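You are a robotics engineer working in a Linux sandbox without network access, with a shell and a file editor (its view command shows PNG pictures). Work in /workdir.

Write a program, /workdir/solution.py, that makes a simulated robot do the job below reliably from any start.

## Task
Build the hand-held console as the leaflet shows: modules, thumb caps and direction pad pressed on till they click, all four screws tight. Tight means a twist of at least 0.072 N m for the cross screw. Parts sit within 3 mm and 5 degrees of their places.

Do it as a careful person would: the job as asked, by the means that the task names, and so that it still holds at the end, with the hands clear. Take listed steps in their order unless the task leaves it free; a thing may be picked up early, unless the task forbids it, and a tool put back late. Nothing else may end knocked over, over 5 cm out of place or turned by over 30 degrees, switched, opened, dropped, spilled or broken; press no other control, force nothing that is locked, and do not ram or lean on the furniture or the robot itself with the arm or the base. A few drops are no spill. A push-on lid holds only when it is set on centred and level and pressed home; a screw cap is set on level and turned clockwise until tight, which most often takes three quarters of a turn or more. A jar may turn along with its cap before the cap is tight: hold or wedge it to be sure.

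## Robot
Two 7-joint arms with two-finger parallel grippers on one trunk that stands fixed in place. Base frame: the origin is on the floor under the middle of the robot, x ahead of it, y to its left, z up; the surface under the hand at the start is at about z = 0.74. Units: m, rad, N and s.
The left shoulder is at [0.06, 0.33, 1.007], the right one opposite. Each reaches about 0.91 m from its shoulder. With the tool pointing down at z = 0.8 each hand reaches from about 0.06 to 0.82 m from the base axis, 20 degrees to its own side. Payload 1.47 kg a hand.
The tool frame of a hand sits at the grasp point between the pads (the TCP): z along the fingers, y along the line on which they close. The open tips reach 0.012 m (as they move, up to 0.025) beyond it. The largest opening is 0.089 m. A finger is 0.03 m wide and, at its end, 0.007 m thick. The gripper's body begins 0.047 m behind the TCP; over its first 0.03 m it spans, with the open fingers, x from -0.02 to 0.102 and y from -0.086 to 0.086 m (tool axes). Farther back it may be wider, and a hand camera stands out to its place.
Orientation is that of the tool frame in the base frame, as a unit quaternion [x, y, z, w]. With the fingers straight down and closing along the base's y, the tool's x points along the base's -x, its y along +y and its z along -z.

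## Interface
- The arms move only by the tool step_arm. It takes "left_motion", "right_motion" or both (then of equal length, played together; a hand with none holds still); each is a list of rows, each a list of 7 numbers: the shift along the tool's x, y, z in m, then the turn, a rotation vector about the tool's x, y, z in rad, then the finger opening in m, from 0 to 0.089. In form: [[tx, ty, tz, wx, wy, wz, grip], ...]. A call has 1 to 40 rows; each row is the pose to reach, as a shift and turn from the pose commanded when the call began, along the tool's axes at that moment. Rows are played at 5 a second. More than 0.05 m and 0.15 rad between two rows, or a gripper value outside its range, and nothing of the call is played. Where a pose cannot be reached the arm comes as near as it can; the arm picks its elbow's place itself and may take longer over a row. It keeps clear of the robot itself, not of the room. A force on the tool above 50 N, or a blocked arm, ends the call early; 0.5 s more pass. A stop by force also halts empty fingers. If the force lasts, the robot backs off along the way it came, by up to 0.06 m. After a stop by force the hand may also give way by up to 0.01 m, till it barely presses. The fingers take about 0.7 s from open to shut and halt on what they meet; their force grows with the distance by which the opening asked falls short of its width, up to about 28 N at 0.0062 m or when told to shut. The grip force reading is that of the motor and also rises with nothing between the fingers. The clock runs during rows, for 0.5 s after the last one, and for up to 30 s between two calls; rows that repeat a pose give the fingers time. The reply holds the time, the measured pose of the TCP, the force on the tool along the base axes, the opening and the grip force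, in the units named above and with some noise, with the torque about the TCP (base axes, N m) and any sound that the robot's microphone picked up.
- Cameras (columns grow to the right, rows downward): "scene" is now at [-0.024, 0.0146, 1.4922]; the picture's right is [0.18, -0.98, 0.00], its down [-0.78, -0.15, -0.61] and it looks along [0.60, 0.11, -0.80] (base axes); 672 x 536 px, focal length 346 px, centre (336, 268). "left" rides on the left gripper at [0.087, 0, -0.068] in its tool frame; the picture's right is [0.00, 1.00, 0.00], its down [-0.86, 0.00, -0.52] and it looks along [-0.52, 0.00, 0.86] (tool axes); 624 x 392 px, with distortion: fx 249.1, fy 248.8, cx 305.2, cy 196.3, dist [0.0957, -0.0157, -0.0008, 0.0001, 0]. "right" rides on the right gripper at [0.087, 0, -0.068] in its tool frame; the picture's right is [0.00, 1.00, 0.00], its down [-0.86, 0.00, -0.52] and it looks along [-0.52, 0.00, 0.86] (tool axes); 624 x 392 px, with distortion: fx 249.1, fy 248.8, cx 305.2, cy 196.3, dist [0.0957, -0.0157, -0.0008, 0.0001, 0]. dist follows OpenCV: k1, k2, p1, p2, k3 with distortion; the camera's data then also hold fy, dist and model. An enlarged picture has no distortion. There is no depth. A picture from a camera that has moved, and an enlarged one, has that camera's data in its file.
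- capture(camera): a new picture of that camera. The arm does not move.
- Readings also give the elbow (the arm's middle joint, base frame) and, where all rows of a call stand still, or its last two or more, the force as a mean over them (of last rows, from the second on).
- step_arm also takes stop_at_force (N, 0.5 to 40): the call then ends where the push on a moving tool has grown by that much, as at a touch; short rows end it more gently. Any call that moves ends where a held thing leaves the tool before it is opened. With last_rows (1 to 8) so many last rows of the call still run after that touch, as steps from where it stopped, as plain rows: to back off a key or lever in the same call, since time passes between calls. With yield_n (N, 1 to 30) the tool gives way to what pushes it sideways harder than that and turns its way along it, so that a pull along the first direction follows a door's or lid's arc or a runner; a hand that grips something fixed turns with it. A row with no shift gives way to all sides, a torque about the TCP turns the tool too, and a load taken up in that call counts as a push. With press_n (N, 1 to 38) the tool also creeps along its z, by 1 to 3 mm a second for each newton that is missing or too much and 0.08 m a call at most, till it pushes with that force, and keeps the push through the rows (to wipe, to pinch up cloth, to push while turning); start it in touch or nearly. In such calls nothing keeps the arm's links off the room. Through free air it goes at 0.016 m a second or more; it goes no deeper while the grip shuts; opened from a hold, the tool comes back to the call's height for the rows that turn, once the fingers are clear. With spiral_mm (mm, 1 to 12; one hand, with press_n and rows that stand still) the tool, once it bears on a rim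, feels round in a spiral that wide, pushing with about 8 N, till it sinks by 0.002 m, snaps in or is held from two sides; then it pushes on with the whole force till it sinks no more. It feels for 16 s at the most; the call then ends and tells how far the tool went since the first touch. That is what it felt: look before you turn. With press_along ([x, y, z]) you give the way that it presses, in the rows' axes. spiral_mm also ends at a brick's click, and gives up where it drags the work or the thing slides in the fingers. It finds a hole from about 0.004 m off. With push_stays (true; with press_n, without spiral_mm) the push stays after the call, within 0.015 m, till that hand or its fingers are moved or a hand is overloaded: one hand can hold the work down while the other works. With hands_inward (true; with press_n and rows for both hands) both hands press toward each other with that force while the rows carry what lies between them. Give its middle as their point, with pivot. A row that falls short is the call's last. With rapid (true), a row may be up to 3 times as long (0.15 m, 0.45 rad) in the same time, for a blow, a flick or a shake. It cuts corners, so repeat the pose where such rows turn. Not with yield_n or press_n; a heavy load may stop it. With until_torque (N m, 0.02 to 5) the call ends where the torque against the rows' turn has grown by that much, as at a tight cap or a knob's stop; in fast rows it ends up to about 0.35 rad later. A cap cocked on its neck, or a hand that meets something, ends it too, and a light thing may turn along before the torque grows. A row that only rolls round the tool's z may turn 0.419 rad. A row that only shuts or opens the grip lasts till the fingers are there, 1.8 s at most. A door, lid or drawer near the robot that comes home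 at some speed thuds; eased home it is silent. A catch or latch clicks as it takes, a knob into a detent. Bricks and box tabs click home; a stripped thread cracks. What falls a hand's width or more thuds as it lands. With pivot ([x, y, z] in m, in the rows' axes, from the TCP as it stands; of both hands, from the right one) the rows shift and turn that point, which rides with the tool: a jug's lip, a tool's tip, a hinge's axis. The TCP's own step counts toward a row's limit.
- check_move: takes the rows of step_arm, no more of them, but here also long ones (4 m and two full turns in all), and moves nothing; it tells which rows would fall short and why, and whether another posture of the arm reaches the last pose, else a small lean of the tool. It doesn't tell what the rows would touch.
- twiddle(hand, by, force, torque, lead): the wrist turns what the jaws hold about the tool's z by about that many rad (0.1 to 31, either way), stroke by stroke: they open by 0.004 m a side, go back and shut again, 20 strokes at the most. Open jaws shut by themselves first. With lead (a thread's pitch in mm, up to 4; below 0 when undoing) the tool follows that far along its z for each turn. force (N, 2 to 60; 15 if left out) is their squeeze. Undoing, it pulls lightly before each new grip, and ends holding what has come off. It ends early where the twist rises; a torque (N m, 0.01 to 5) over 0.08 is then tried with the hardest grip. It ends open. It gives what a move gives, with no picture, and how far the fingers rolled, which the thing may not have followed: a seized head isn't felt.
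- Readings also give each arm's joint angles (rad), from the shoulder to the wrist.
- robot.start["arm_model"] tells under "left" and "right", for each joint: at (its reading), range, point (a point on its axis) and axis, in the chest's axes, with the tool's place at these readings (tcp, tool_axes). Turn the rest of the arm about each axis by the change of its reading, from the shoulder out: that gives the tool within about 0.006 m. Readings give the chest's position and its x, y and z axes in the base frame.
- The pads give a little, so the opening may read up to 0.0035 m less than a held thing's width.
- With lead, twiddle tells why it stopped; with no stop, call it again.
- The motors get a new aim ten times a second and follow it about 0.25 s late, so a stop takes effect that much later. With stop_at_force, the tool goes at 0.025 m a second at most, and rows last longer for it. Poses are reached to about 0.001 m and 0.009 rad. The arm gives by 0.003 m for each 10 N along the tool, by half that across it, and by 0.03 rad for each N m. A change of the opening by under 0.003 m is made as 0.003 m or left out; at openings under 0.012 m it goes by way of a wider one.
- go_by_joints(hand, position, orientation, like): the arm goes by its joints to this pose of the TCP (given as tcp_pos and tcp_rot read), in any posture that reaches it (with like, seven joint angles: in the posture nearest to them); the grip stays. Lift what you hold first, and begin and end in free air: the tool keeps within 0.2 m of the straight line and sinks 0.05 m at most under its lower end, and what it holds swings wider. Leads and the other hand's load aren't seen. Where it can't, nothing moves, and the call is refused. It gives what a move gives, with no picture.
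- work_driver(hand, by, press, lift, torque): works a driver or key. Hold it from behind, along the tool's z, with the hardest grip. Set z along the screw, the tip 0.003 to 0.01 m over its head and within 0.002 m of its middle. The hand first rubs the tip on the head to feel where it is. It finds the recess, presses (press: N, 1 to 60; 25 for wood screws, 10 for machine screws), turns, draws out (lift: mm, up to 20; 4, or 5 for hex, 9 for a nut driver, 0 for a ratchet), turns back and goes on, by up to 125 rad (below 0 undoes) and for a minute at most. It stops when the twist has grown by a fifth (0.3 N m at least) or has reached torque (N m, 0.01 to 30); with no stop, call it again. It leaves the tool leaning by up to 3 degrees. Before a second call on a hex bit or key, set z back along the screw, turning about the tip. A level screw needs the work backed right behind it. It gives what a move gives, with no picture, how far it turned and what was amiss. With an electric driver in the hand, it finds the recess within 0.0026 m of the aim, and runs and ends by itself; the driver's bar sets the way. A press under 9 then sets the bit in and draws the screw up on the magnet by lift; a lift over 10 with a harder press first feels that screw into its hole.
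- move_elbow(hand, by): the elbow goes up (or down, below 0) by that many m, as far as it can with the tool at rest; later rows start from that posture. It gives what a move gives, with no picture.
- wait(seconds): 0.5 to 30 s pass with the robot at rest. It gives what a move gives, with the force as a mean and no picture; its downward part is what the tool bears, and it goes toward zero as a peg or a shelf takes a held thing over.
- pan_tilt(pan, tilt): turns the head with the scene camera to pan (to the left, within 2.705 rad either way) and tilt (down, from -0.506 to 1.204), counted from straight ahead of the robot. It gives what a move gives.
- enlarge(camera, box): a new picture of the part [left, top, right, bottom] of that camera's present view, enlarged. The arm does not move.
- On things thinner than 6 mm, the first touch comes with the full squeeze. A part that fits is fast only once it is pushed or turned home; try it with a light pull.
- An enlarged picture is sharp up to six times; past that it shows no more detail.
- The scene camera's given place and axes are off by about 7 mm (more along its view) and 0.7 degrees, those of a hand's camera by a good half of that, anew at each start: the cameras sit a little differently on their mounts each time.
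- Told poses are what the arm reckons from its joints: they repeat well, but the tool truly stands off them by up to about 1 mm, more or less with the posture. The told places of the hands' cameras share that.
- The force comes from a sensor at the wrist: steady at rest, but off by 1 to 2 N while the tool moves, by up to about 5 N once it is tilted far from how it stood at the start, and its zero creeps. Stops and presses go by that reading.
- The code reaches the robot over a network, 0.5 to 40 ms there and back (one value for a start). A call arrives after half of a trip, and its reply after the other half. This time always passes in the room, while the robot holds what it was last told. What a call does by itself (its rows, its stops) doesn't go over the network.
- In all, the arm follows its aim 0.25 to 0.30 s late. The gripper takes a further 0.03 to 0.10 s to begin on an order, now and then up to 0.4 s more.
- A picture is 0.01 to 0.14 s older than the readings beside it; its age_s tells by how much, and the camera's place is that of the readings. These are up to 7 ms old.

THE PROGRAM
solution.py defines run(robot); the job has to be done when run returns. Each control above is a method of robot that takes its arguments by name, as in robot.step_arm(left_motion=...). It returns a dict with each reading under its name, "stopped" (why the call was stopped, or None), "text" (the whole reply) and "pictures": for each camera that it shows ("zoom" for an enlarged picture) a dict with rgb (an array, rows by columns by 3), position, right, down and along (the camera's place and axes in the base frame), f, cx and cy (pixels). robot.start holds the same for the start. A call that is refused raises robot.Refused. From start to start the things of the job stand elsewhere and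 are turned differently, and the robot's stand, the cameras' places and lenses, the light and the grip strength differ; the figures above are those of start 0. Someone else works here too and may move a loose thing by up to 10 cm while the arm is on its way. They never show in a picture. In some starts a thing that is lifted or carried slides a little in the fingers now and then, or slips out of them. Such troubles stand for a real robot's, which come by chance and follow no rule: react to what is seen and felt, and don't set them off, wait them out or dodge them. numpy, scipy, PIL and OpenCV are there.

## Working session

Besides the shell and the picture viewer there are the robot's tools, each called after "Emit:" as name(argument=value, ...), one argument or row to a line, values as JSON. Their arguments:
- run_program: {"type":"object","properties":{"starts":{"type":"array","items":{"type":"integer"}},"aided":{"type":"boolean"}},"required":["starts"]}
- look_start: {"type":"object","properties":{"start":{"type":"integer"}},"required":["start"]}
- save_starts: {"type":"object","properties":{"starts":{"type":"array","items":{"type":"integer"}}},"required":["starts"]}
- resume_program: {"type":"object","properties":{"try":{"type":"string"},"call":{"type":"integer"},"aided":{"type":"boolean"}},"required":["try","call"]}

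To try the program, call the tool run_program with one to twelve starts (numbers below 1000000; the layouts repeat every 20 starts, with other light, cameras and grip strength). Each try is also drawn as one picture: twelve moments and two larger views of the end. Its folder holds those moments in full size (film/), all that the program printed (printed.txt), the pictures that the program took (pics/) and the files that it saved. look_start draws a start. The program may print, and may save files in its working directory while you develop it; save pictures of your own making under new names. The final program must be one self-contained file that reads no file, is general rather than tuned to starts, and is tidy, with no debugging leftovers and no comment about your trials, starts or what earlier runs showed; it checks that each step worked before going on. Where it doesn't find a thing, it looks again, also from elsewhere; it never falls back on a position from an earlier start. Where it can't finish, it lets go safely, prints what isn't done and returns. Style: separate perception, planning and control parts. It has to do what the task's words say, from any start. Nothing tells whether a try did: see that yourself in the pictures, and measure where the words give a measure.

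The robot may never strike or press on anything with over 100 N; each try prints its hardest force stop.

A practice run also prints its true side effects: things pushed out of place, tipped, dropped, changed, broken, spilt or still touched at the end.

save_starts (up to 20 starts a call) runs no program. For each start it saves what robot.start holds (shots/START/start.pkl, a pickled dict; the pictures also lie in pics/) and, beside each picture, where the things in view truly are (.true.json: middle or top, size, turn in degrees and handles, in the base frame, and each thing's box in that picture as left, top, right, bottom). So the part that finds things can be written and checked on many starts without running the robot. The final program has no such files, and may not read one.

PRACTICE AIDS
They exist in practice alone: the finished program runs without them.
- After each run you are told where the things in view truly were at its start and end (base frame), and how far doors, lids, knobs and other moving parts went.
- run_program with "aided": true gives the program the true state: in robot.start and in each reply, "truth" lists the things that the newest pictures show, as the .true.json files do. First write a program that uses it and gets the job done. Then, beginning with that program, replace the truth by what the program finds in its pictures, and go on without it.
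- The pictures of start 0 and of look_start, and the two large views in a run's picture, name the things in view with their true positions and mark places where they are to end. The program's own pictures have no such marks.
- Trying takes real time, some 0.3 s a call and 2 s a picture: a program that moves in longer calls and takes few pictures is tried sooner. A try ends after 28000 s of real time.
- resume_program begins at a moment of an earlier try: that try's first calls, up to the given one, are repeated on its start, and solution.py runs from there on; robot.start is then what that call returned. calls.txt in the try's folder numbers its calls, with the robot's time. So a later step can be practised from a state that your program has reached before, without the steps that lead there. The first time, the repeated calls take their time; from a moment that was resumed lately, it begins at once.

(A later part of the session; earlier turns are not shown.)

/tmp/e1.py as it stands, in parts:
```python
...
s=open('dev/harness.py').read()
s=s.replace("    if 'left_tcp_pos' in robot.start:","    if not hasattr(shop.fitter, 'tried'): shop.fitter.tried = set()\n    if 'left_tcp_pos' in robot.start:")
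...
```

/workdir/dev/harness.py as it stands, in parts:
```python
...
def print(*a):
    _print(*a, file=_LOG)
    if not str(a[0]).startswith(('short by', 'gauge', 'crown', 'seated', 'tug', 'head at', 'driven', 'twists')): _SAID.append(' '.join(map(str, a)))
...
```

Emit:
run_program(
  starts=[149,158,160,161,162,163,164,165,166,167,168,169],
)

```text
start 149: the program ran to its end; ended at 2042 s after 1510 calls; force stops 0; side effects: none; picture: runs/082_start149/film.png
truly, at the start (base frame, m): beige back shell middle [0.451, 0.111, 0.76], turned -23.0 degrees; silver flat battery middle [0.651, -0.087, 0.745], turned 92.0 degrees; green main board middle [0.735, 0.077, 0.77], turned -71.0 degrees; black screen middle [0.728, 0.27, 0.757], turned -94.0 degrees; teal front shell middle [0.492, 0.353, 0.754], turned 180.0 degrees; round speaker middle [0.426, -0.328, 0.744], turned -137.0 degrees; round speaker middle [0.5, -0.131, 0.744], turned 86.0 degrees; blue processor module middle [0.463, -0.07, 0.747], turned 173.0 degrees; red amplifier module middle [0.728, -0.403, 0.747], turned -92.0 degrees; black thumb cap middle [0.589, -0.208, 0.748], turned 178.0 degrees; black thumb cap middle [0.646, -0.181, 0.748], turned 65.0 degrees; orange direction pad middle [0.604, -0.279, 0.747], turned -61.0 degrees; cross screw middle [0.819, -0.349, 0.744], turned 17.0 degrees; cross screw middle [0.529, -0.044, 0.744], turned 71.0 degrees; cross screw middle [0.585, -0.353, 0.744], turned -91.0 degrees; cross screw middle [0.388, -0.134, 0.744], turned -83.0 degrees
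truly, at the end (base frame, m): beige back shell middle [0.444, 0.108, 0.76], turned -24.0 degrees; silver flat battery middle [0.447, 0.116, 0.748], turned -24.0 degrees; green main board middle [0.445, 0.112, 0.769], turned -24.0 degrees; black screen middle [0.445, 0.111, 0.774], turned -24.0 degrees; teal front shell middle [0.444, 0.108, 0.769], turned -24.0 degrees; round speaker middle [0.485, 0.056, 0.747], turned 62.0 degrees; blue processor module middle [0.424, 0.121, 0.764], turned -24.0 degrees; red amplifier module middle [0.475, 0.099, 0.763], turned -23.0 degrees; black thumb cap middle [0.374, 0.164, 0.785], turned -130.0 degrees; black thumb cap middle [0.532, 0.095, 0.785], turned 99.0 degrees; orange direction pad middle [0.36, 0.132, 0.782], turned -23.0 degrees; cross screw middle [0.324, 0.111, 0.781], turned 56.0 degrees; cross screw middle [0.527, 0.022, 0.781], turned 12.0 degrees; cross screw middle [0.361, 0.195, 0.781], turned -35.0 degrees; cross screw middle [0.564, 0.106, 0.781], turned 70.0 degrees; processor chip middle [0.574, 0.665, 0.749], turned -90.0 degrees
setback: the speaker is no longer where it was
setback: the battery slipped out of the fingers
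setback: the screw is not driven home
setback: the screw is not driven home
The console is built.

start 158: the program ran to its end; ended at 2085 s after 1472 calls; force stops 0; side effects: none; picture: runs/082_start158/film.png
truly, at the start (base frame, m): beige back shell middle [0.678, 0.112, 0.76], turned -90.0 degrees; silver flat battery middle [0.549, 0.217, 0.745], turned 98.0 degrees; green main board middle [0.809, 0.086, 0.771], turned 84.0 degrees; black screen middle [0.743, 0.317, 0.757], turned -95.0 degrees; teal front shell middle [0.511, 0.415, 0.754], turned 74.0 degrees; round speaker middle [0.602, -0.07, 0.744], turned 71.0 degrees; round speaker middle [0.513, 0.073, 0.744], turned -116.0 degrees; blue processor module middle [0.642, -0.225, 0.747], turned -67.0 degrees; red amplifier module middle [0.511, -0.372, 0.747], turned 172.0 degrees; black thumb cap middle [0.747, -0.183, 0.748], turned -94.0 degrees; black thumb cap middle [0.669, -0.324, 0.748], turned 164.0 degrees; orange direction pad middle [0.543, 0.008, 0.747], turned -177.0 degrees; cross screw middle [0.589, 0.156, 0.744], turned 152.0 degrees; cross screw middle [0.684, -0.163, 0.744], turned -89.0 degrees; cross screw middle [0.62, -0.137, 0.744], turned -156.0 degrees; cross screw middle [0.64, -0.063, 0.744], turned 162.0 degrees
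truly, at the end (base frame, m): beige back shell middle [0.406, -0.081, 0.76], turned -90.0 degrees; silver flat battery middle [0.415, -0.081, 0.748], turned -90.0 degrees; green main board middle [0.41, -0.082, 0.769], turned -90.0 degrees; black screen middle [0.41, -0.082, 0.774], turned 90.0 degrees; teal front shell middle [0.407, -0.081, 0.769], turned -90.0 degrees; round speaker middle [0.376, -0.139, 0.747], turned 101.0 degrees; round speaker middle [0.376, -0.023, 0.747], turned -96.0 degrees; blue processor module middle [0.41, -0.058, 0.763], turned -90.0 degrees; black thumb cap middle [0.429, 0.004, 0.785], turned -64.0 degrees; black thumb cap middle [0.429, -0.168, 0.785], turned -167.0 degrees; orange direction pad middle [0.394, 0.004, 0.782], turned -90.0 degrees; cross screw middle [0.452, 0.029, 0.781], turned 168.0 degrees; cross screw middle [0.361, 0.029, 0.781], turned 104.0 degrees; cross screw middle [0.361, -0.192, 0.781], turned 92.0 degrees; cross screw middle [0.452, -0.192, 0.781], turned 66.0 degrees
setback: the speaker slipped out of the fingers
setback: the battery slipped out of the fingers
setback: the front shell slipped out of the fingers
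setback: the screw slipped out of the fingers
setback: the screw is not driven home
setback: the screw is not driven home
The console is built.

start 160: the program ran to its end; ended at 1854 s after 1275 calls; force stops 0; side effects: none; picture: runs/082_start160/film.png
truly, at the start (base frame, m): beige back shell middle [0.573, 0.107, 0.76], turned -92.0 degrees; silver flat battery middle [0.385, -0.046, 0.745], turned 127.0 degrees; green main board middle [0.687, 0.122, 0.77], turned -90.0 degrees; black screen middle [0.631, 0.345, 0.757], turned -59.0 degrees; teal front shell middle [0.445, 0.411, 0.754], turned -63.0 degrees; round speaker middle [0.665, -0.2, 0.744], turned 134.0 degrees; round speaker middle [0.461, -0.31, 0.744], turned 36.0 degrees; blue processor module middle [0.424, 0.12, 0.747], turned -41.0 degrees; red amplifier module middle [0.542, -0.322, 0.747], turned -96.0 degrees; black thumb cap middle [0.591, -0.218, 0.748], turned -160.0 degrees; black thumb cap middle [0.413, -0.238, 0.748], turned -40.0 degrees; orange direction pad middle [0.518, -0.083, 0.747], turned 13.0 degrees; cross screw middle [0.744, 0.202, 0.744], turned 135.0 degrees; cross screw middle [0.656, -0.18, 0.744], turned 110.0 degrees; cross screw middle [0.765, -0.036, 0.744], turned -73.0 degrees; cross screw middle [0.606, -0.064, 0.744], turned 73.0 degrees
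truly, at the end (base frame, m): beige back shell middle [0.563, 0.109, 0.76], turned -91.0 degrees; silver flat battery middle [0.571, 0.109, 0.748], turned -91.0 degrees; green main board middle [0.567, 0.109, 0.769], turned -91.0 degrees; black screen middle [0.567, 0.109, 0.774], turned -91.0 degrees; teal front shell middle [0.563, 0.109, 0.769], turned -91.0 degrees; round speaker middle [0.531, 0.052, 0.747], turned -167.0 degrees; blue processor module middle [0.567, 0.133, 0.764], turned -91.0 degrees; black thumb cap middle [0.584, 0.023, 0.785], turned -131.0 degrees; black thumb cap middle [0.587, 0.195, 0.785], turned 4.0 degrees; orange direction pad middle [0.552, 0.196, 0.782], turned 89.0 degrees; cross screw middle [0.611, 0.219, 0.781], turned -151.0 degrees; cross screw middle [0.52, 0.221, 0.781], turned -40.0 degrees; cross screw middle [0.607, -0.002, 0.781], turned 69.0 degrees; processor chip middle [0.524, 0.715, 0.749], turned -90.0 degrees; black memory chip middle [0.524, 0.63, 0.745], turned 0.0 degrees; panel trestle middle [0.514, -0.787, 0.755], turned -90.0 degrees
The console is built.

start 161: the program ran to its end; ended at 2109 s after 1547 calls; force stops 0; side effects: none; picture: runs/082_start161/film.png
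truly, at the start (base frame, m): beige back shell middle [0.572, 0.199, 0.76], turned -85.0 degrees; silver flat battery middle [0.568, -0.144, 0.745], turned -102.0 degrees; green main board middle [0.699, 0.168, 0.77], turned -96.0 degrees; black screen middle [0.715, 0.398, 0.757], turned -88.0 degrees; teal front shell middle [0.604, 0.471, 0.754], turned 90.0 degrees; round speaker middle [0.502, -0.144, 0.744], turned 49.0 degrees; round speaker middle [0.596, -0.274, 0.744], turned 82.0 degrees; blue processor module middle [0.406, 0.185, 0.747], turned -146.0 degrees; red amplifier module middle [0.395, -0.17, 0.747], turned 154.0 degrees; black thumb cap middle [0.576, -0.038, 0.748], turned 74.0 degrees; black thumb cap middle [0.297, -0.178, 0.748], turned -53.0 degrees; orange direction pad middle [0.659, -0.207, 0.747], turned 99.0 degrees; cross screw middle [0.551, -0.082, 0.744], turned -97.0 degrees; cross screw middle [0.48, -0.227, 0.744], turned -100.0 degrees; cross screw middle [0.529, 0.033, 0.744], turned -155.0 degrees; cross screw middle [0.637, -0.329, 0.744], turned -132.0 degrees
truly, at the end (base frame, m): beige back shell middle [0.325, 0.005, 0.76], turned -69.0 degrees; silver flat battery middle [0.332, 0.008, 0.748], turned -69.0 degrees; green main board middle [0.329, 0.006, 0.769], turned -69.0 degrees; black screen middle [0.329, 0.006, 0.774], turned 111.0 degrees; teal front shell middle [0.324, 0.005, 0.769], turned -69.0 degrees; round speaker middle [0.317, -0.06, 0.747], turned -19.0 degrees; round speaker middle [0.275, 0.048, 0.747], turned 101.0 degrees; blue processor module middle [0.32, 0.028, 0.763], turned -69.0 degrees; red amplifier module middle [0.341, -0.025, 0.763], turned -68.0 degrees; black thumb cap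 middle [0.378, -0.067, 0.785], turned 60.0 degrees; black thumb cap middle [0.315, 0.093, 0.785], turned -2.0 degrees; orange direction pad middle [0.282, 0.08, 0.782], turned 111.0 degrees; cross screw middle [0.242, 0.091, 0.781], turned 132.0 degrees; cross screw middle [0.407, -0.082, 0.781], turned 164.0 degrees; cross screw middle [0.322, -0.115, 0.781], turned 152.0 degrees; cross screw middle [0.327, 0.124, 0.781], turned 94.0 degrees
setback: the speaker is no longer where it was
setback: the speaker slipped out of the fingers
setback: the screwdriver slipped out of the fingers
setback: the screw is not driven home
setback: the screw is not driven home
setback: the screwdriver slipped out of the fingers
setback: the direction pad slipped out of the fingers
The console is built.

start 162: the program ran to its end; ended at 2103 s after 1547 calls; force stops 0; side effects: none; picture: runs/082_start162/film.png
truly, at the start (base frame, m): beige back shell middle [0.42, 0.087, 0.76], turned -23.0 degrees; silver flat battery middle [0.636, -0.401, 0.745], turned 118.0 degrees; green main board middle [0.694, 0.071, 0.77], turned -90.0 degrees; black screen middle [0.681, 0.26, 0.757], turned -90.0 degrees; teal front shell middle [0.496, 0.369, 0.754], turned -47.0 degrees; round speaker middle [0.437, -0.086, 0.744], turned -67.0 degrees; round speaker middle [0.515, -0.103, 0.744], turned 67.0 degrees; blue processor module middle [0.527, -0.264, 0.747], turned 144.0 degrees; red amplifier module middle [0.627, 0.047, 0.747], turned 80.0 degrees; black thumb cap middle [0.62, -0.034, 0.748], turned 156.0 degrees; black thumb cap middle [0.525, -0.371, 0.748], turned -161.0 degrees; orange direction pad middle [0.425, -0.182, 0.747], turned 126.0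 degrees; cross screw middle [0.482, -0.2, 0.744], turned 9.0 degrees; cross screw middle [0.6, 0.158, 0.744], turned 68.0 degrees; cross screw middle [0.705, -0.066, 0.744], turned 133.0 degrees; cross screw middle [0.603, -0.321, 0.744], turned -145.0 degrees
truly, at the end (base frame, m): beige back shell middle [0.409, 0.088, 0.76], turned -24.0 degrees; silver flat battery middle [0.413, 0.096, 0.748], turned -23.0 degrees; green main board middle [0.411, 0.092, 0.769], turned -24.0 degrees; black screen middle [0.411, 0.092, 0.774], turned -24.0 degrees; teal front shell middle [0.409, 0.088, 0.769], turned -24.0 degrees; round speaker middle [0.344, 0.083, 0.747], turned -3.0 degrees; round speaker middle [0.45, 0.036, 0.747], turned 102.0 degrees; blue processor module middle [0.389, 0.101, 0.763], turned -24.0 degrees; red amplifier module middle [0.441, 0.078, 0.763], turned -23.0 degrees; black thumb cap middle [0.34, 0.144, 0.785], turned 154.0 degrees; black thumb cap middle [0.497, 0.074, 0.785], turned -126.0 degrees; orange direction pad middle [0.326, 0.112, 0.782], turned 156.0 degrees; cross screw middle [0.29, 0.091, 0.781], turned 46.0 degrees; cross screw middle [0.492, 0.002, 0.781], turned -2.0 degrees; cross screw middle [0.326, 0.174, 0.781], turned 172.0 degrees; cross screw middle [0.529, 0.086, 0.781], turned 76.0 degrees
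setback: the speaker slipped out of the fingers
setback: the speaker is no longer where it was
setback: the thumb cap slipped out of the fingers
The console is built.

start 163: the program ran to its end; ended at 1885 s after 1320 calls; force stops 0; side effects: none; picture: runs/082_start163/film.png
truly, at the start (base frame, m): beige back shell middle [0.391, 0.192, 0.76], turned 84.0 degrees; silver flat battery middle [0.395, 0.001, 0.745], turned 30.0 degrees; green main board middle [0.58, 0.138, 0.756], turned 63.0 degrees; black screen middle [0.703, 0.338, 0.757], turned -86.0 degrees; teal front shell middle [0.62, 0.541, 0.754], turned -22.0 degrees; round speaker middle [0.469, 0.009, 0.744], turned -176.0 degrees; round speaker middle [0.576, -0.253, 0.744], turned -24.0 degrees; blue processor module middle [0.509, -0.097, 0.747], turned 99.0 degrees; red amplifier module middle [0.617, -0.168, 0.747], turned 76.0 degrees; black thumb cap middle [0.609, 0.002, 0.748], turned 169.0 degrees; orange direction pad middle [0.633, -0.247, 0.747], turned -165.0 degrees; cross screw middle [0.573, 0.0, 0.744], turned -159.0 degrees; cross screw middle [0.391, -0.133, 0.744], turned -172.0 degrees; cross screw middle [0.73, 0.256, 0.744], turned -138.0 degrees; cross screw middle [0.439, -0.089, 0.744], turned -147.0 degrees; screw block middle [0.654, -0.035, 0.747], turned -90.0 degrees
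truly, at the end (base frame, m): beige back shell middle [0.389, 0.192, 0.76], turned 83.0 degrees; silver flat battery middle [0.382, 0.193, 0.748], turned 83.0 degrees; green main board middle [0.385, 0.192, 0.769], turned 83.0 degrees; black screen middle [0.385, 0.192, 0.774], turned -97.0 degrees; teal front shell middle [0.389, 0.192, 0.769], turned 83.0 degrees; round speaker middle [0.427, 0.246, 0.747], turned -153.0 degrees; round speaker middle [0.413, 0.131, 0.747], turned -31.0 degrees; blue processor module middle [0.382, 0.169, 0.764], turned 83.0 degrees; red amplifier module middle [0.389, 0.225, 0.763], turned 82.0 degrees; black thumb cap middle [0.376, 0.28, 0.785], turned 86.0 degrees; black thumb cap middle [0.355, 0.109, 0.785], turned 161.0 degrees; orange direction pad middle [0.39, 0.105, 0.782], turned -97.0 degrees; cross screw middle [0.421, 0.077, 0.781], turned 111.0 degrees; cross screw middle [0.357, 0.307, 0.781], turned -169.0 degrees; cross screw middle [0.33, 0.088, 0.781], turned 87.0 degrees; cross screw middle [0.448, 0.296, 0.781], turned 52.0 degrees
setback: the direction pad is no longer where it was
The console is built.

start 164: the program ran to its end; ended at 1733 s after 1228 calls; force stops 0; side effects: none; picture: runs/082_start164/film.png
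truly, at the start (base frame, m): beige back shell middle [0.39, 0.203, 0.76], turned -158.0 degrees; silver flat battery middle [0.362, -0.26, 0.745], turned 138.0 degrees; green main board middle [0.649, 0.249, 0.766], turned 180.0 degrees; black screen middle [0.707, 0.383, 0.757], turned -85.0 degrees; teal front shell middle [0.531, 0.496, 0.754], turned 130.0 degrees; round speaker middle [0.623, 0.123, 0.744], turned 41.0 degrees; round speaker middle [0.602, -0.337, 0.744], turned 87.0 degrees; blue processor module middle [0.533, -0.158, 0.747], turned -145.0 degrees; red amplifier module middle [0.611, -0.221, 0.747], turned 144.0 degrees; black thumb cap middle [0.575, -0.068, 0.748], turned -99.0 degrees; black thumb cap middle [0.504, 0.007, 0.748], turned 141.0 degrees; orange direction pad middle [0.324, -0.034, 0.747], turned -158.0 degrees; cross screw middle [0.431, -0.231, 0.744], turned 53.0 degrees; cross screw middle [0.427, 0.044, 0.744], turned -178.0 degrees; cross screw middle [0.62, 0.07, 0.744], turned 159.0 degrees; cross screw middle [0.548, 0.154, 0.744], turned -133.0 degrees
truly, at the end (base frame, m): beige back shell middle [0.394, -0.106, 0.76], turned -148.0 degrees; silver flat battery middle [0.398, -0.113, 0.748], turned -148.0 degrees; green main board middle [0.396, -0.11, 0.769], turned -148.0 degrees; black screen middle [0.396, -0.109, 0.774], turned 32.0 degrees; teal front shell middle [0.393, -0.106, 0.769], turned -148.0 degrees; round speaker middle [0.426, -0.049, 0.747], turned 14.0 degrees; round speaker middle [0.328, -0.111, 0.747], turned -152.0 degrees; blue processor module middle [0.416, -0.097, 0.763], turned -148.0 degrees; red amplifier module middle [0.368, -0.127, 0.763], turned -148.0 degrees; black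 thumb cap middle [0.478, -0.08, 0.785], turned -156.0 degrees; black thumb cap middle [0.333, -0.172, 0.785], turned 113.0 degrees; orange direction pad middle [0.46, -0.05, 0.782], turned -148.0 degrees; cross screw middle [0.463, -0.009, 0.781], turned 157.0 degrees; cross screw middle [0.325, -0.204, 0.781], turned 103.0 degrees; cross screw middle [0.512, -0.086, 0.781], turned 172.0 degrees; cross screw middle [0.276, -0.127, 0.781], turned 171.0 degrees
The console is built.

start 165: the program ran to its end; ended at 1313 s after 1074 calls; force stops 0; side effects: none; picture: runs/082_start165/film.png
truly, at the start (base frame, m): beige back shell middle [0.629, -0.032, 0.76], turned -85.0 degrees; silver flat battery middle [0.606, -0.23, 0.745], turned 57.0 degrees; green main board middle [0.419, -0.088, 0.765], turned 94.0 degrees; black screen middle [0.751, 0.196, 0.757], turned -82.0 degrees; teal front shell middle [0.516, 0.317, 0.754], turned -94.0 degrees; round speaker middle [0.641, -0.318, 0.744], turned 170.0 degrees; round speaker middle [0.477, -0.231, 0.744], turned 91.0 degrees; blue processor module middle [0.445, -0.424, 0.747], turned -34.0 degrees; red amplifier module middle [0.45, -0.058, 0.747], turned 138.0 degrees; black thumb cap middle [0.47, -0.351, 0.748], turned -136.0 degrees; black thumb cap middle [0.531, -0.223, 0.748], turned -131.0 degrees; orange direction pad middle [0.53, -0.287, 0.747], turned 39.0 degrees; cross screw middle [0.751, -0.172, 0.744], turned -15.0 degrees; cross screw middle [0.807, -0.102, 0.744], turned 65.0 degrees; cross screw middle [0.394, -0.247, 0.744], turned -55.0 degrees; cross screw middle [0.526, -0.373, 0.744], turned 96.0 degrees
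truly, at the end (base frame, m): beige back shell middle [0.548, 0.025, 0.76], turned -64.0 degrees; silver flat battery middle [0.556, 0.029, 0.748], turned -64.0 degrees; green main board middle [0.552, 0.027, 0.769], turned -64.0 degrees; black screen middle [0.553, 0.027, 0.774], turned -64.0 degrees; teal front shell middle [0.548, 0.025, 0.769], turned -64.0 degrees; round speaker middle [0.495, 0.064, 0.747], turned -163.0 degrees; round speaker middle [0.546, -0.041, 0.747], turned 116.0 degrees; blue processor module middle [0.542, 0.048, 0.763], turned -64.0 degrees; red amplifier module middle [0.567, -0.002, 0.763], turned -64.0 degrees; black thumb cap middle [0.47, -0.351, 0.748], turned -136.0 degrees; black thumb cap middle [0.531, -0.223, 0.748], turned -131.0 degrees; orange direction pad middle [0.53, -0.287, 0.747], turned 39.0 degrees; cross screw middle [0.556, -0.094, 0.785], turned -33.0 degrees; cross screw middle [0.459, 0.105, 0.781], turned -87.0 degrees; cross screw middle [0.541, 0.145, 0.785], turned 160.0 degrees
setback: the speaker is no longer where it was
setback: the screw is not driven home
setback: the screwdriver does not reach the screw
setback: the screwdriver does not reach the screw
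setback: the screwdriver does not reach the screw
setback: the screwdriver does not reach the screw
setback: the screwdriver does not reach the screw
setback: the screwdriver does not reach the screw
setback: the screwdriver does not reach the screw
setback: the screwdriver does not reach the screw
setback: the screwdriver does not reach the screw
setback: the screwdriver does not reach the screw
setback: the screwdriver does not reach the screw
setback: the screwdriver does not reach the screw
Not done: tighten a screw; tighten a screw; tighten a screw; put the screwdriver back; fit the direction pad; fit the thumb cap; fit the thumb cap

start 166: the program ran to its end; ended at 1891 s after 1336 calls; force stops 0; side effects: none; picture: runs/082_start166/film.png
truly, at the start (base frame, m): beige back shell middle [0.566, 0.094, 0.76], turned -95.0 degrees; silver flat battery middle [0.733, -0.061, 0.745], turned -13.0 degrees; green main board middle [0.682, 0.063, 0.77], turned -91.0 degrees; black screen middle [0.734, 0.286, 0.757], turned -83.0 degrees; teal front shell middle [0.534, 0.415, 0.754], turned -140.0 degrees; round speaker middle [0.32, -0.306, 0.744], turned -60.0 degrees; round speaker middle [0.653, -0.247, 0.744], turned -90.0 degrees; blue processor module middle [0.56, -0.155, 0.747], turned -28.0 degrees; red amplifier module middle [0.569, -0.297, 0.747], turned 144.0 degrees; black thumb cap middle [0.559, -0.219, 0.748], turned 67.0 degrees; black thumb cap middle [0.449, -0.185, 0.748], turned -7.0 degrees; orange direction pad middle [0.481, -0.391, 0.747], turned -5.0 degrees; cross screw middle [0.742, 0.075, 0.744], turned -19.0 degrees; cross screw middle [0.483, -0.184, 0.744], turned 74.0 degrees; cross screw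 middle [0.373, -0.106, 0.744], turned 165.0 degrees; cross screw middle [0.465, -0.151, 0.744], turned -107.0 degrees
truly, at the end (base frame, m): beige back shell middle [0.346, 0.068, 0.76], turned -96.0 degrees; silver flat battery middle [0.355, 0.067, 0.748], turned -96.0 degrees; green main board middle [0.35, 0.068, 0.769], turned -96.0 degrees; black screen middle [0.35, 0.067, 0.774], turned 84.0 degrees; teal front shell middle [0.346, 0.068, 0.769], turned -96.0 degrees; round speaker middle [0.321, 0.129, 0.747], turned -95.0 degrees; blue processor module middle [0.353, 0.091, 0.763], turned -96.0 degrees; red amplifier module middle [0.347, 0.035, 0.763], turned -95.0 degrees; black thumb cap middle [0.36, -0.02, 0.785], turned 107.0 degrees; black thumb cap middle [0.378, 0.151, 0.785], turned -10.0 degrees; orange direction pad middle [0.343, 0.155, 0.782], turned 84.0 degrees; cross screw middle [0.402, 0.174, 0.781], turned 89.0 degrees; cross screw middle [0.29, -0.037, 0.781], turned 114.0 degrees; cross screw middle [0.381, -0.046, 0.781], turned 74.0 degrees; processor chip middle [0.524, 0.665, 0.749], turned -90.0 degrees; black memory chip middle [0.524, 0.58, 0.745], turned 0.0 degrees
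setback: the fingers met something beside the screw
The console is built.

start 167: the program ran to its end; ended at 1755 s after 1374 calls; force stops 0; side effects: none; picture: runs/082_start167/film.png
truly, at the start (base frame, m): beige back shell middle [0.611, 0.173, 0.76], turned -85.0 degrees; silver flat battery middle [0.572, -0.184, 0.745], turned -147.0 degrees; green main board middle [0.761, 0.142, 0.768], turned 79.0 degrees; black screen middle [0.773, 0.403, 0.757], turned -93.0 degrees; teal front shell middle [0.53, 0.492, 0.754], turned 100.0 degrees; round speaker middle [0.709, -0.164, 0.744], turned -51.0 degrees; round speaker middle [0.51, 0.046, 0.744], turned -64.0 degrees; blue processor module middle [0.497, 0.219, 0.747], turned -44.0 degrees; red amplifier module middle [0.381, -0.145, 0.747], turned -100.0 degrees; black thumb cap middle [0.539, -0.122, 0.748], turned 55.0 degrees; black thumb cap middle [0.587, -0.043, 0.748], turned 79.0 degrees; orange direction pad middle [0.64, -0.212, 0.747], turned 91.0 degrees; cross screw middle [0.357, -0.036, 0.744], turned 155.0 degrees; cross screw middle [0.408, 0.117, 0.744], turned 131.0 degrees; cross screw middle [0.51, 0.12, 0.744], turned -72.0 degrees; cross screw middle [0.529, -0.318, 0.744], turned -135.0 degrees
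truly, at the end (base frame, m): beige back shell middle [0.607, 0.172, 0.76], turned -84.0 degrees; silver flat battery middle [0.616, 0.172, 0.748], turned -84.0 degrees; green main board middle [0.611, 0.172, 0.769], turned -84.0 degrees; black screen middle [0.773, 0.403, 0.757], turned -93.0 degrees; teal front shell middle [0.53, 0.492, 0.754], turned 100.0 degrees; round speaker middle [0.582, 0.111, 0.747], turned 15.0 degrees; round speaker middle [0.571, 0.226, 0.747], turned -28.0 degrees; blue processor module middle [0.399, -0.133, 0.747], turned 29.0 degrees; red amplifier module middle [0.614, 0.139, 0.763], turned -84.0 degrees; black thumb cap middle [0.539, -0.122, 0.748], turned 55.0 degrees; black thumb cap middle [0.587, -0.043, 0.748], turned 79.0 degrees; orange direction pad middle [0.64, -0.212, 0.747], turned 91.0 degrees; cross screw middle [0.357, -0.037, 0.744], turned -170.0 degrees; cross screw middle [0.407, 0.116, 0.744], turned 167.0 degrees; cross screw middle [0.495, 0.11, 0.744], turned 75.0 degrees; cross screw middle [0.529, -0.318, 0.744], turned -135.0 degrees
setback: the processor module slipped out of the fingers
setback: the fingers met something beside the processor module
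setback: the fingers did not close on the processor module
setback: the processor module is no longer where it was
setback: the fingers did not close on the processor module
setback: the processor module slipped out of the fingers
setback: no hand can bring the processor module to its place
setback: the fingers did not close on the processor module
setback: the fingers did not close on the processor module
setback: the fingers did not close on the processor module
setback: the fingers met something beside the processor module
setback: the fingers met something beside the processor module
Not done: fit the processor module; fit the screen; fit the front shell; fit the screw; fit the screw; fit the screw; fit the screw; tighten a screw; tighten a screw; tighten a screw; tighten a screw; put the screwdriver back; fit the direction pad; fit the thumb cap; fit the thumb cap

start 168: the program ran to its end; ended at 2151 s after 1449 calls; force stops 0; side effects: none; picture: runs/082_start168/film.png
truly, at the start (base frame, m): beige back shell middle [0.566, 0.117, 0.76], turned 97.0 degrees; silver flat battery middle [0.388, -0.272, 0.745], turned 86.0 degrees; green main board middle [0.699, 0.09, 0.77], turned -100.0 degrees; black screen middle [0.697, 0.279, 0.757], turned -69.0 degrees; teal front shell middle [0.538, 0.416, 0.754], turned 68.0 degrees; round speaker middle [0.4, 0.16, 0.744], turned 9.0 degrees; round speaker middle [0.523, -0.262, 0.744], turned 115.0 degrees; blue processor module middle [0.599, -0.247, 0.747], turned -32.0 degrees; red amplifier module middle [0.434, -0.05, 0.747], turned 50.0 degrees; black thumb cap middle [0.516, -0.081, 0.748], turned -112.0 degrees; black thumb cap middle [0.582, -0.374, 0.748], turned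 127.0 degrees; orange direction pad middle [0.517, -0.133, 0.747], turned 131.0 degrees; cross screw middle [0.707, -0.33, 0.744], turned 129.0 degrees; cross screw middle [0.423, -0.174, 0.744], turned -19.0 degrees; cross screw middle [0.607, -0.106, 0.744], turned 37.0 degrees; cross screw middle [0.499, -0.035, 0.744], turned -74.0 degrees
truly, at the end (base frame, m): beige back shell middle [0.289, -0.014, 0.76], turned 71.0 degrees; silver flat battery middle [0.282, -0.012, 0.748], turned 71.0 degrees; green main board middle [0.285, -0.013, 0.769], turned 71.0 degrees; black screen middle [0.286, -0.013, 0.774], turned 71.0 degrees; teal front shell middle [0.289, -0.014, 0.769], turned 71.0 degrees; round speaker middle [0.338, 0.03, 0.747], turned 19.0 degrees; round speaker middle [0.3, -0.079, 0.747], turned 97.0 degrees; blue processor module middle [0.277, -0.035, 0.763], turned 71.0 degrees; red amplifier module middle [0.296, 0.018, 0.763], turned 71.0 degrees; black thumb cap middle [0.239, -0.087, 0.785], turned -131.0 degrees; black thumb cap middle [0.296, 0.075, 0.785], turned -177.0 degrees; orange direction pad middle [0.272, -0.099, 0.782], turned 160.0 degrees; cross screw middle [0.209, -0.103, 0.781], turned 79.0 degrees; cross screw middle [0.295, -0.134, 0.781], turned 139.0 degrees; cross screw middle [0.369, 0.075, 0.781], turned 128.0 degrees; cross screw middle [0.283, 0.105, 0.781], turned 126.0 degrees
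setback: the screw is not driven home
setback: the screw is not driven home
setback: the screw is not driven home
setback: the screw is not driven home
setback: the screw is not driven home
The console is built.

start 169: the program ran to its end; ended at 1850 s after 1306 calls; force stops 0; side effects: none; picture: runs/082_start169/film.png
truly, at the start (base frame, m): beige back shell middle [0.451, 0.111, 0.76], turned -23.0 degrees; silver flat battery middle [0.651, -0.087, 0.745], turned 92.0 degrees; green main board middle [0.735, 0.077, 0.77], turned -71.0 degrees; black screen middle [0.728, 0.27, 0.757], turned -94.0 degrees; teal front shell middle [0.492, 0.353, 0.754], turned 180.0 degrees; round speaker middle [0.426, -0.328, 0.744], turned -137.0 degrees; round speaker middle [0.5, -0.131, 0.744], turned 86.0 degrees; blue processor module middle [0.463, -0.07, 0.747], turned 173.0 degrees; red amplifier module middle [0.728, -0.403, 0.747], turned -92.0 degrees; black thumb cap middle [0.589, -0.208, 0.748], turned 178.0 degrees; black thumb cap middle [0.646, -0.181, 0.748], turned 65.0 degrees; orange direction pad middle [0.604, -0.279, 0.747], turned -61.0 degrees; cross screw middle [0.819, -0.349, 0.744], turned 17.0 degrees; cross screw middle [0.529, -0.044, 0.744], turned 71.0 degrees; cross screw middle [0.585, -0.353, 0.744], turned -91.0 degrees; cross screw middle [0.388, -0.134, 0.744], turned -83.0 degrees
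truly, at the end (base frame, m): beige back shell middle [0.444, 0.113, 0.76], turned -24.0 degrees; silver flat battery middle [0.447, 0.121, 0.748], turned -24.0 degrees; green main board middle [0.446, 0.117, 0.769], turned -24.0 degrees; black screen middle [0.446, 0.117, 0.774], turned -24.0 degrees; teal front shell middle [0.444, 0.114, 0.769], turned -24.0 degrees; round speaker middle [0.484, 0.061, 0.747], turned 123.0 degrees; blue processor module middle [0.424, 0.126, 0.763], turned -24.0 degrees; red amplifier module middle [0.476, 0.103, 0.763], turned -24.0 degrees; black thumb cap middle [0.375, 0.169, 0.785], turned -130.0 degrees; black thumb cap middle [0.532, 0.099, 0.785], turned 100.0 degrees; orange direction pad middle [0.361, 0.137, 0.782], turned -24.0 degrees; cross screw middle [0.325, 0.117, 0.781], turned 51.0 degrees; cross screw middle [0.527, 0.027, 0.781], turned 4.0 degrees; cross screw middle [0.564, 0.11, 0.781], turned 71.0 degrees
setback: the screw is no longer where it was
The console is built.
```

```bash
cd /workdir; for r in 071 073 076 078 079 082; do echo -n "$r: "; for d in runs/${r}_*; do echo -n "$(grep -c 'not driven home' $d/printed.txt) "; done; echo; done; wc -l runs/082_start167/calls.txt; ls runs/082_start167/pics/*.png | wc -l; sed -n '/def strain/,/^    def route/p' src/e_planning.py; sed -n '/def solve/,/def strain/p' src/e_planning.py
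```

```text
071: 0 0 0 0 3 1 0 2 3 0 0 0 
073: 0 0 0 0 0 0 0 2 6 0 0 0 
076: 0 0 0 1 3 0 0 0 2 0 0 0 
078: 0 2 0 2 0 0 0 0 0 0 1 1 
079: 0 0 0 1 1 0 0 0 0 0 0 0 
082: 2 2 0 2 0 0 0 1 0 0 5 0 
1374 runs/082_start167/calls.txt
565
    def strain(self, pose):
        """How awkward the pose is for the arm; infinite where it should not be tried."""
        joints = self.solve(pose)
        if joints is None:
            return np.inf
        room = np.minimum(joints - self.low, self.high - joints)
        points = self.forward(joints)[1]
        wrist = np.r_[points[[4, 6]], apply(pose, [(0, 0, -0.07)])]
        off_posts = (np.linalg.norm(wrist[:, None, :2] - self.posts, axis=2) - POST_RADII).min()
        if joints[3] < 0.6 or room.min() < 0.1 or points[3:6, 2].min() < BENCH + 0.13 or off_posts < 0:
            return np.inf
        refusals = sum(apart(pose, other) < 0.12 and pose[:3, 2] @ other[:3, 2] > 0.85 for other in self.barred)
        return float(3 * np.clip(0.5 - room, 0, None).sum() + 3 * max(0.0, 1.0 - joints[3])
                     + 2 * max(0.0, 0.35 - abs(joints[5])) + 0.1 * abs(joints[6]) + 0.1 * abs(joints[4])
                     + 30 * max(0.0, 0.05 - off_posts) + 3 * refusals)

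    def route(self, start, goal, depth=3):
    def solve(self, pose, seed=None):
        """Joint angles for the pose, with the elbow up; None where there are none."""
        if np.linalg.norm(pose[:3, 3] - 0.2 * pose[:3, 2] - self.shoulder) > 0.79:
            return None
        joints = self.seed(pose) if seed is None else np.array(seed, float)
        for _ in range(50):
            tool, points, axes = self.forward(joints)
            miss = np.r_[pose[:3, 3] - tool[:3, 3],
                         0.3 * Rotation.from_matrix(pose[:3, :3] @ tool[:3, :3].T).as_rotvec(),
                         -0.004 * joints[2]]
            jacobian = np.vstack([np.cross(axes, tool[:3, 3] - points).T, 0.3 * axes.T, 0.004 * np.eye(7)[2]])
            change = np.linalg.solve(jacobian.T @ jacobian + 1e-5 * np.eye(7), jacobian.T @ miss)
            joints = wrap(joints + change * min(1.0, 0.4 / max(np.abs(change).max(), 1e-9)))
            joints[3] = np.clip(joints[3] % (2 * np.pi), 0.45, 3.3) if joints[3] < -2 else max(joints[3], 0.45)
            if np.abs(change).max() < 1e-3:
                break
        within = np.all((joints > self.low + 0.03) & (joints < self.high - 0.03))
        return joints if within and np.linalg.norm(miss[:6]) < 1 * MM else None

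    def strain(self, pose):
```

View /workdir/runs/082_start167/film.png

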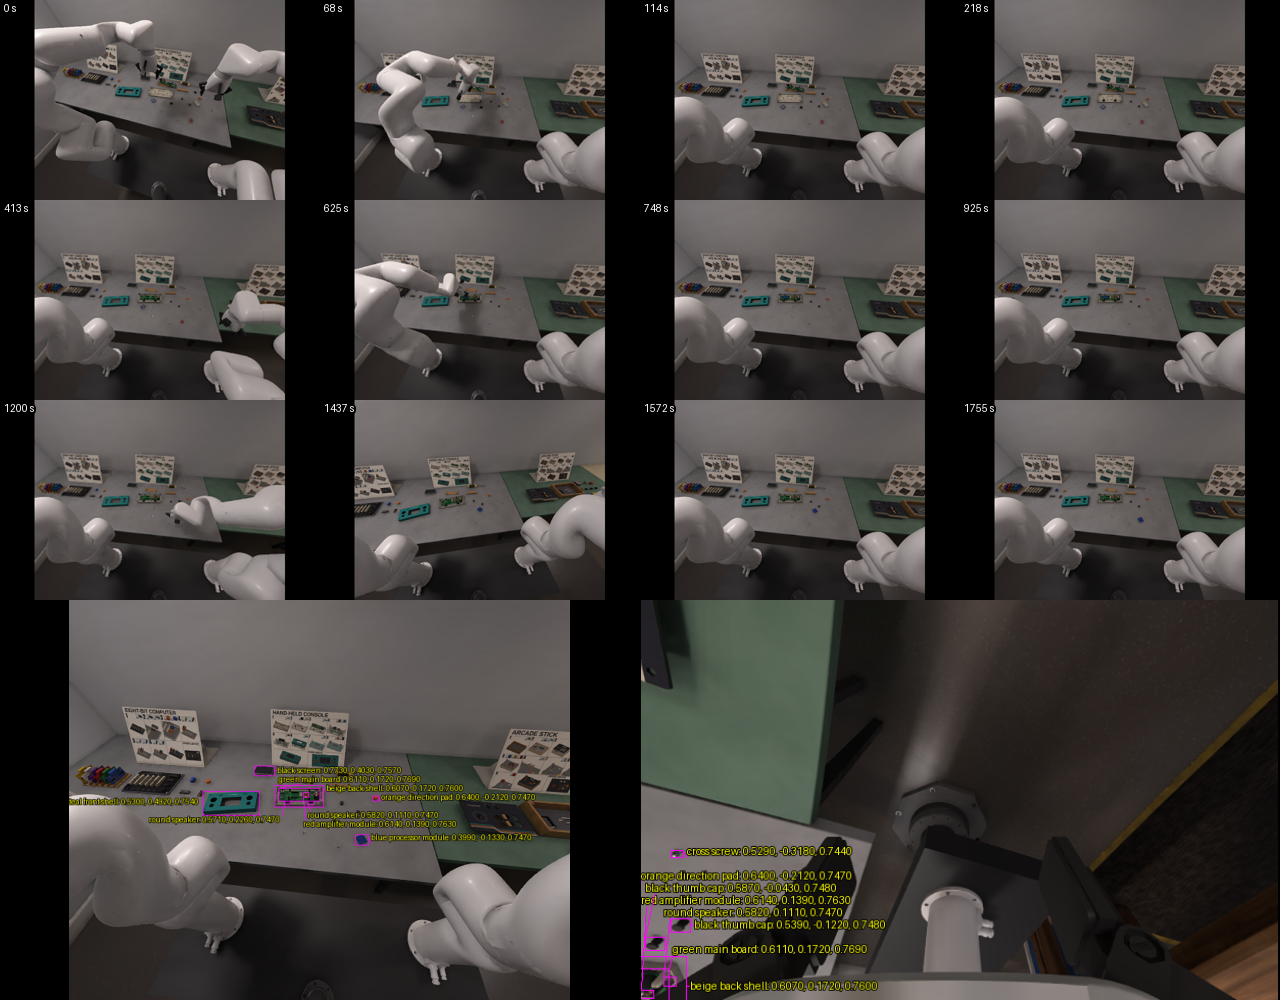

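```bash
cd /workdir && python3 - <<'EOF'
import glob,json,re,numpy as np,cv2
from PIL import Image
fs=sorted(glob.glob('runs/082_start167/pics/*_zoom.png'),key=lambda s:int(re.findall(r'/(\d+)_',s)[-1]))
sel=[];last=None
for f in fs:
    n=int(re.findall(r'/(\d+)_',f)[-1])
    if n<480: continue
    j=json.load(open(f[:-3]+'json'))
    if j['position'][2]>1.3: continue
    im=np.asarray(Image.open(f).convert('RGB')).astype(float)
    blue=((im[...,2]>1.5*im[...,0])&(im[...,2]>40)).mean()
    if blue>0.03:
        p=np.array(j['position'])
        if last is None or np.linalg.norm(p-last)>0.002: sel.append((n,f,blue))
        last=p
print(len(sel),[s[0] for s in sel])
W,H=208,131; cols=7
sel=sel[:70]
out=np.zeros((H*((len(sel)+cols-1)//cols),W*cols,3),np.uint8)
for k,(n,f,b) in enumerate(sel):
    im=cv2.resize(np.asarray(Image.open(f).convert('RGB')),(W,H),interpolation=cv2.INTER_AREA).copy()
    im=(255*(im/255.)**0.75).astype(np.uint8)
    cv2.putText(im,str(n),(3,13),0,0.45,(255,255,0),1)
    out[k//cols*H:k//cols*H+H,k%cols*W:k%cols*W+W]=im
Image.fromarray(out).save('pics/m.png')
EOF
```

```text
113 [497, 502, 505, 508, 511, 514, 517, 536, 540, 560, 564, 567, 571, 574, 577, 581, 584, 587, 607, 611, 635, 639, 642, 646, 649, 652, 656, 659, 662, 680, 684, 699, 704, 707, 711, 714, 717, 720, 723, 726, 745, 749, 770, 774, 777, 781, 784, 787, 790, 793, 796, 817, 820, 852, 885, 888, 891, 894, 897, 900, 920, 923, 933, 943, 946, 949, 952, 955, 958, 979, 983, 993, 1010, 1013, 1016, 1019, 1022, 1025, 1046, 1050, 1077, 1079, 1082, 1085, 1088, 1091, 1110, 1114, 1138, 1141, 1144, 1147, 1150, 1153, 1191, 1204, 1209, 1236, 1250, 1255, 1284, 1305, 1309, 1316, 1325, 1336, 1341, 1369, 1380, 1385, 1409, 1420, 1425]
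```

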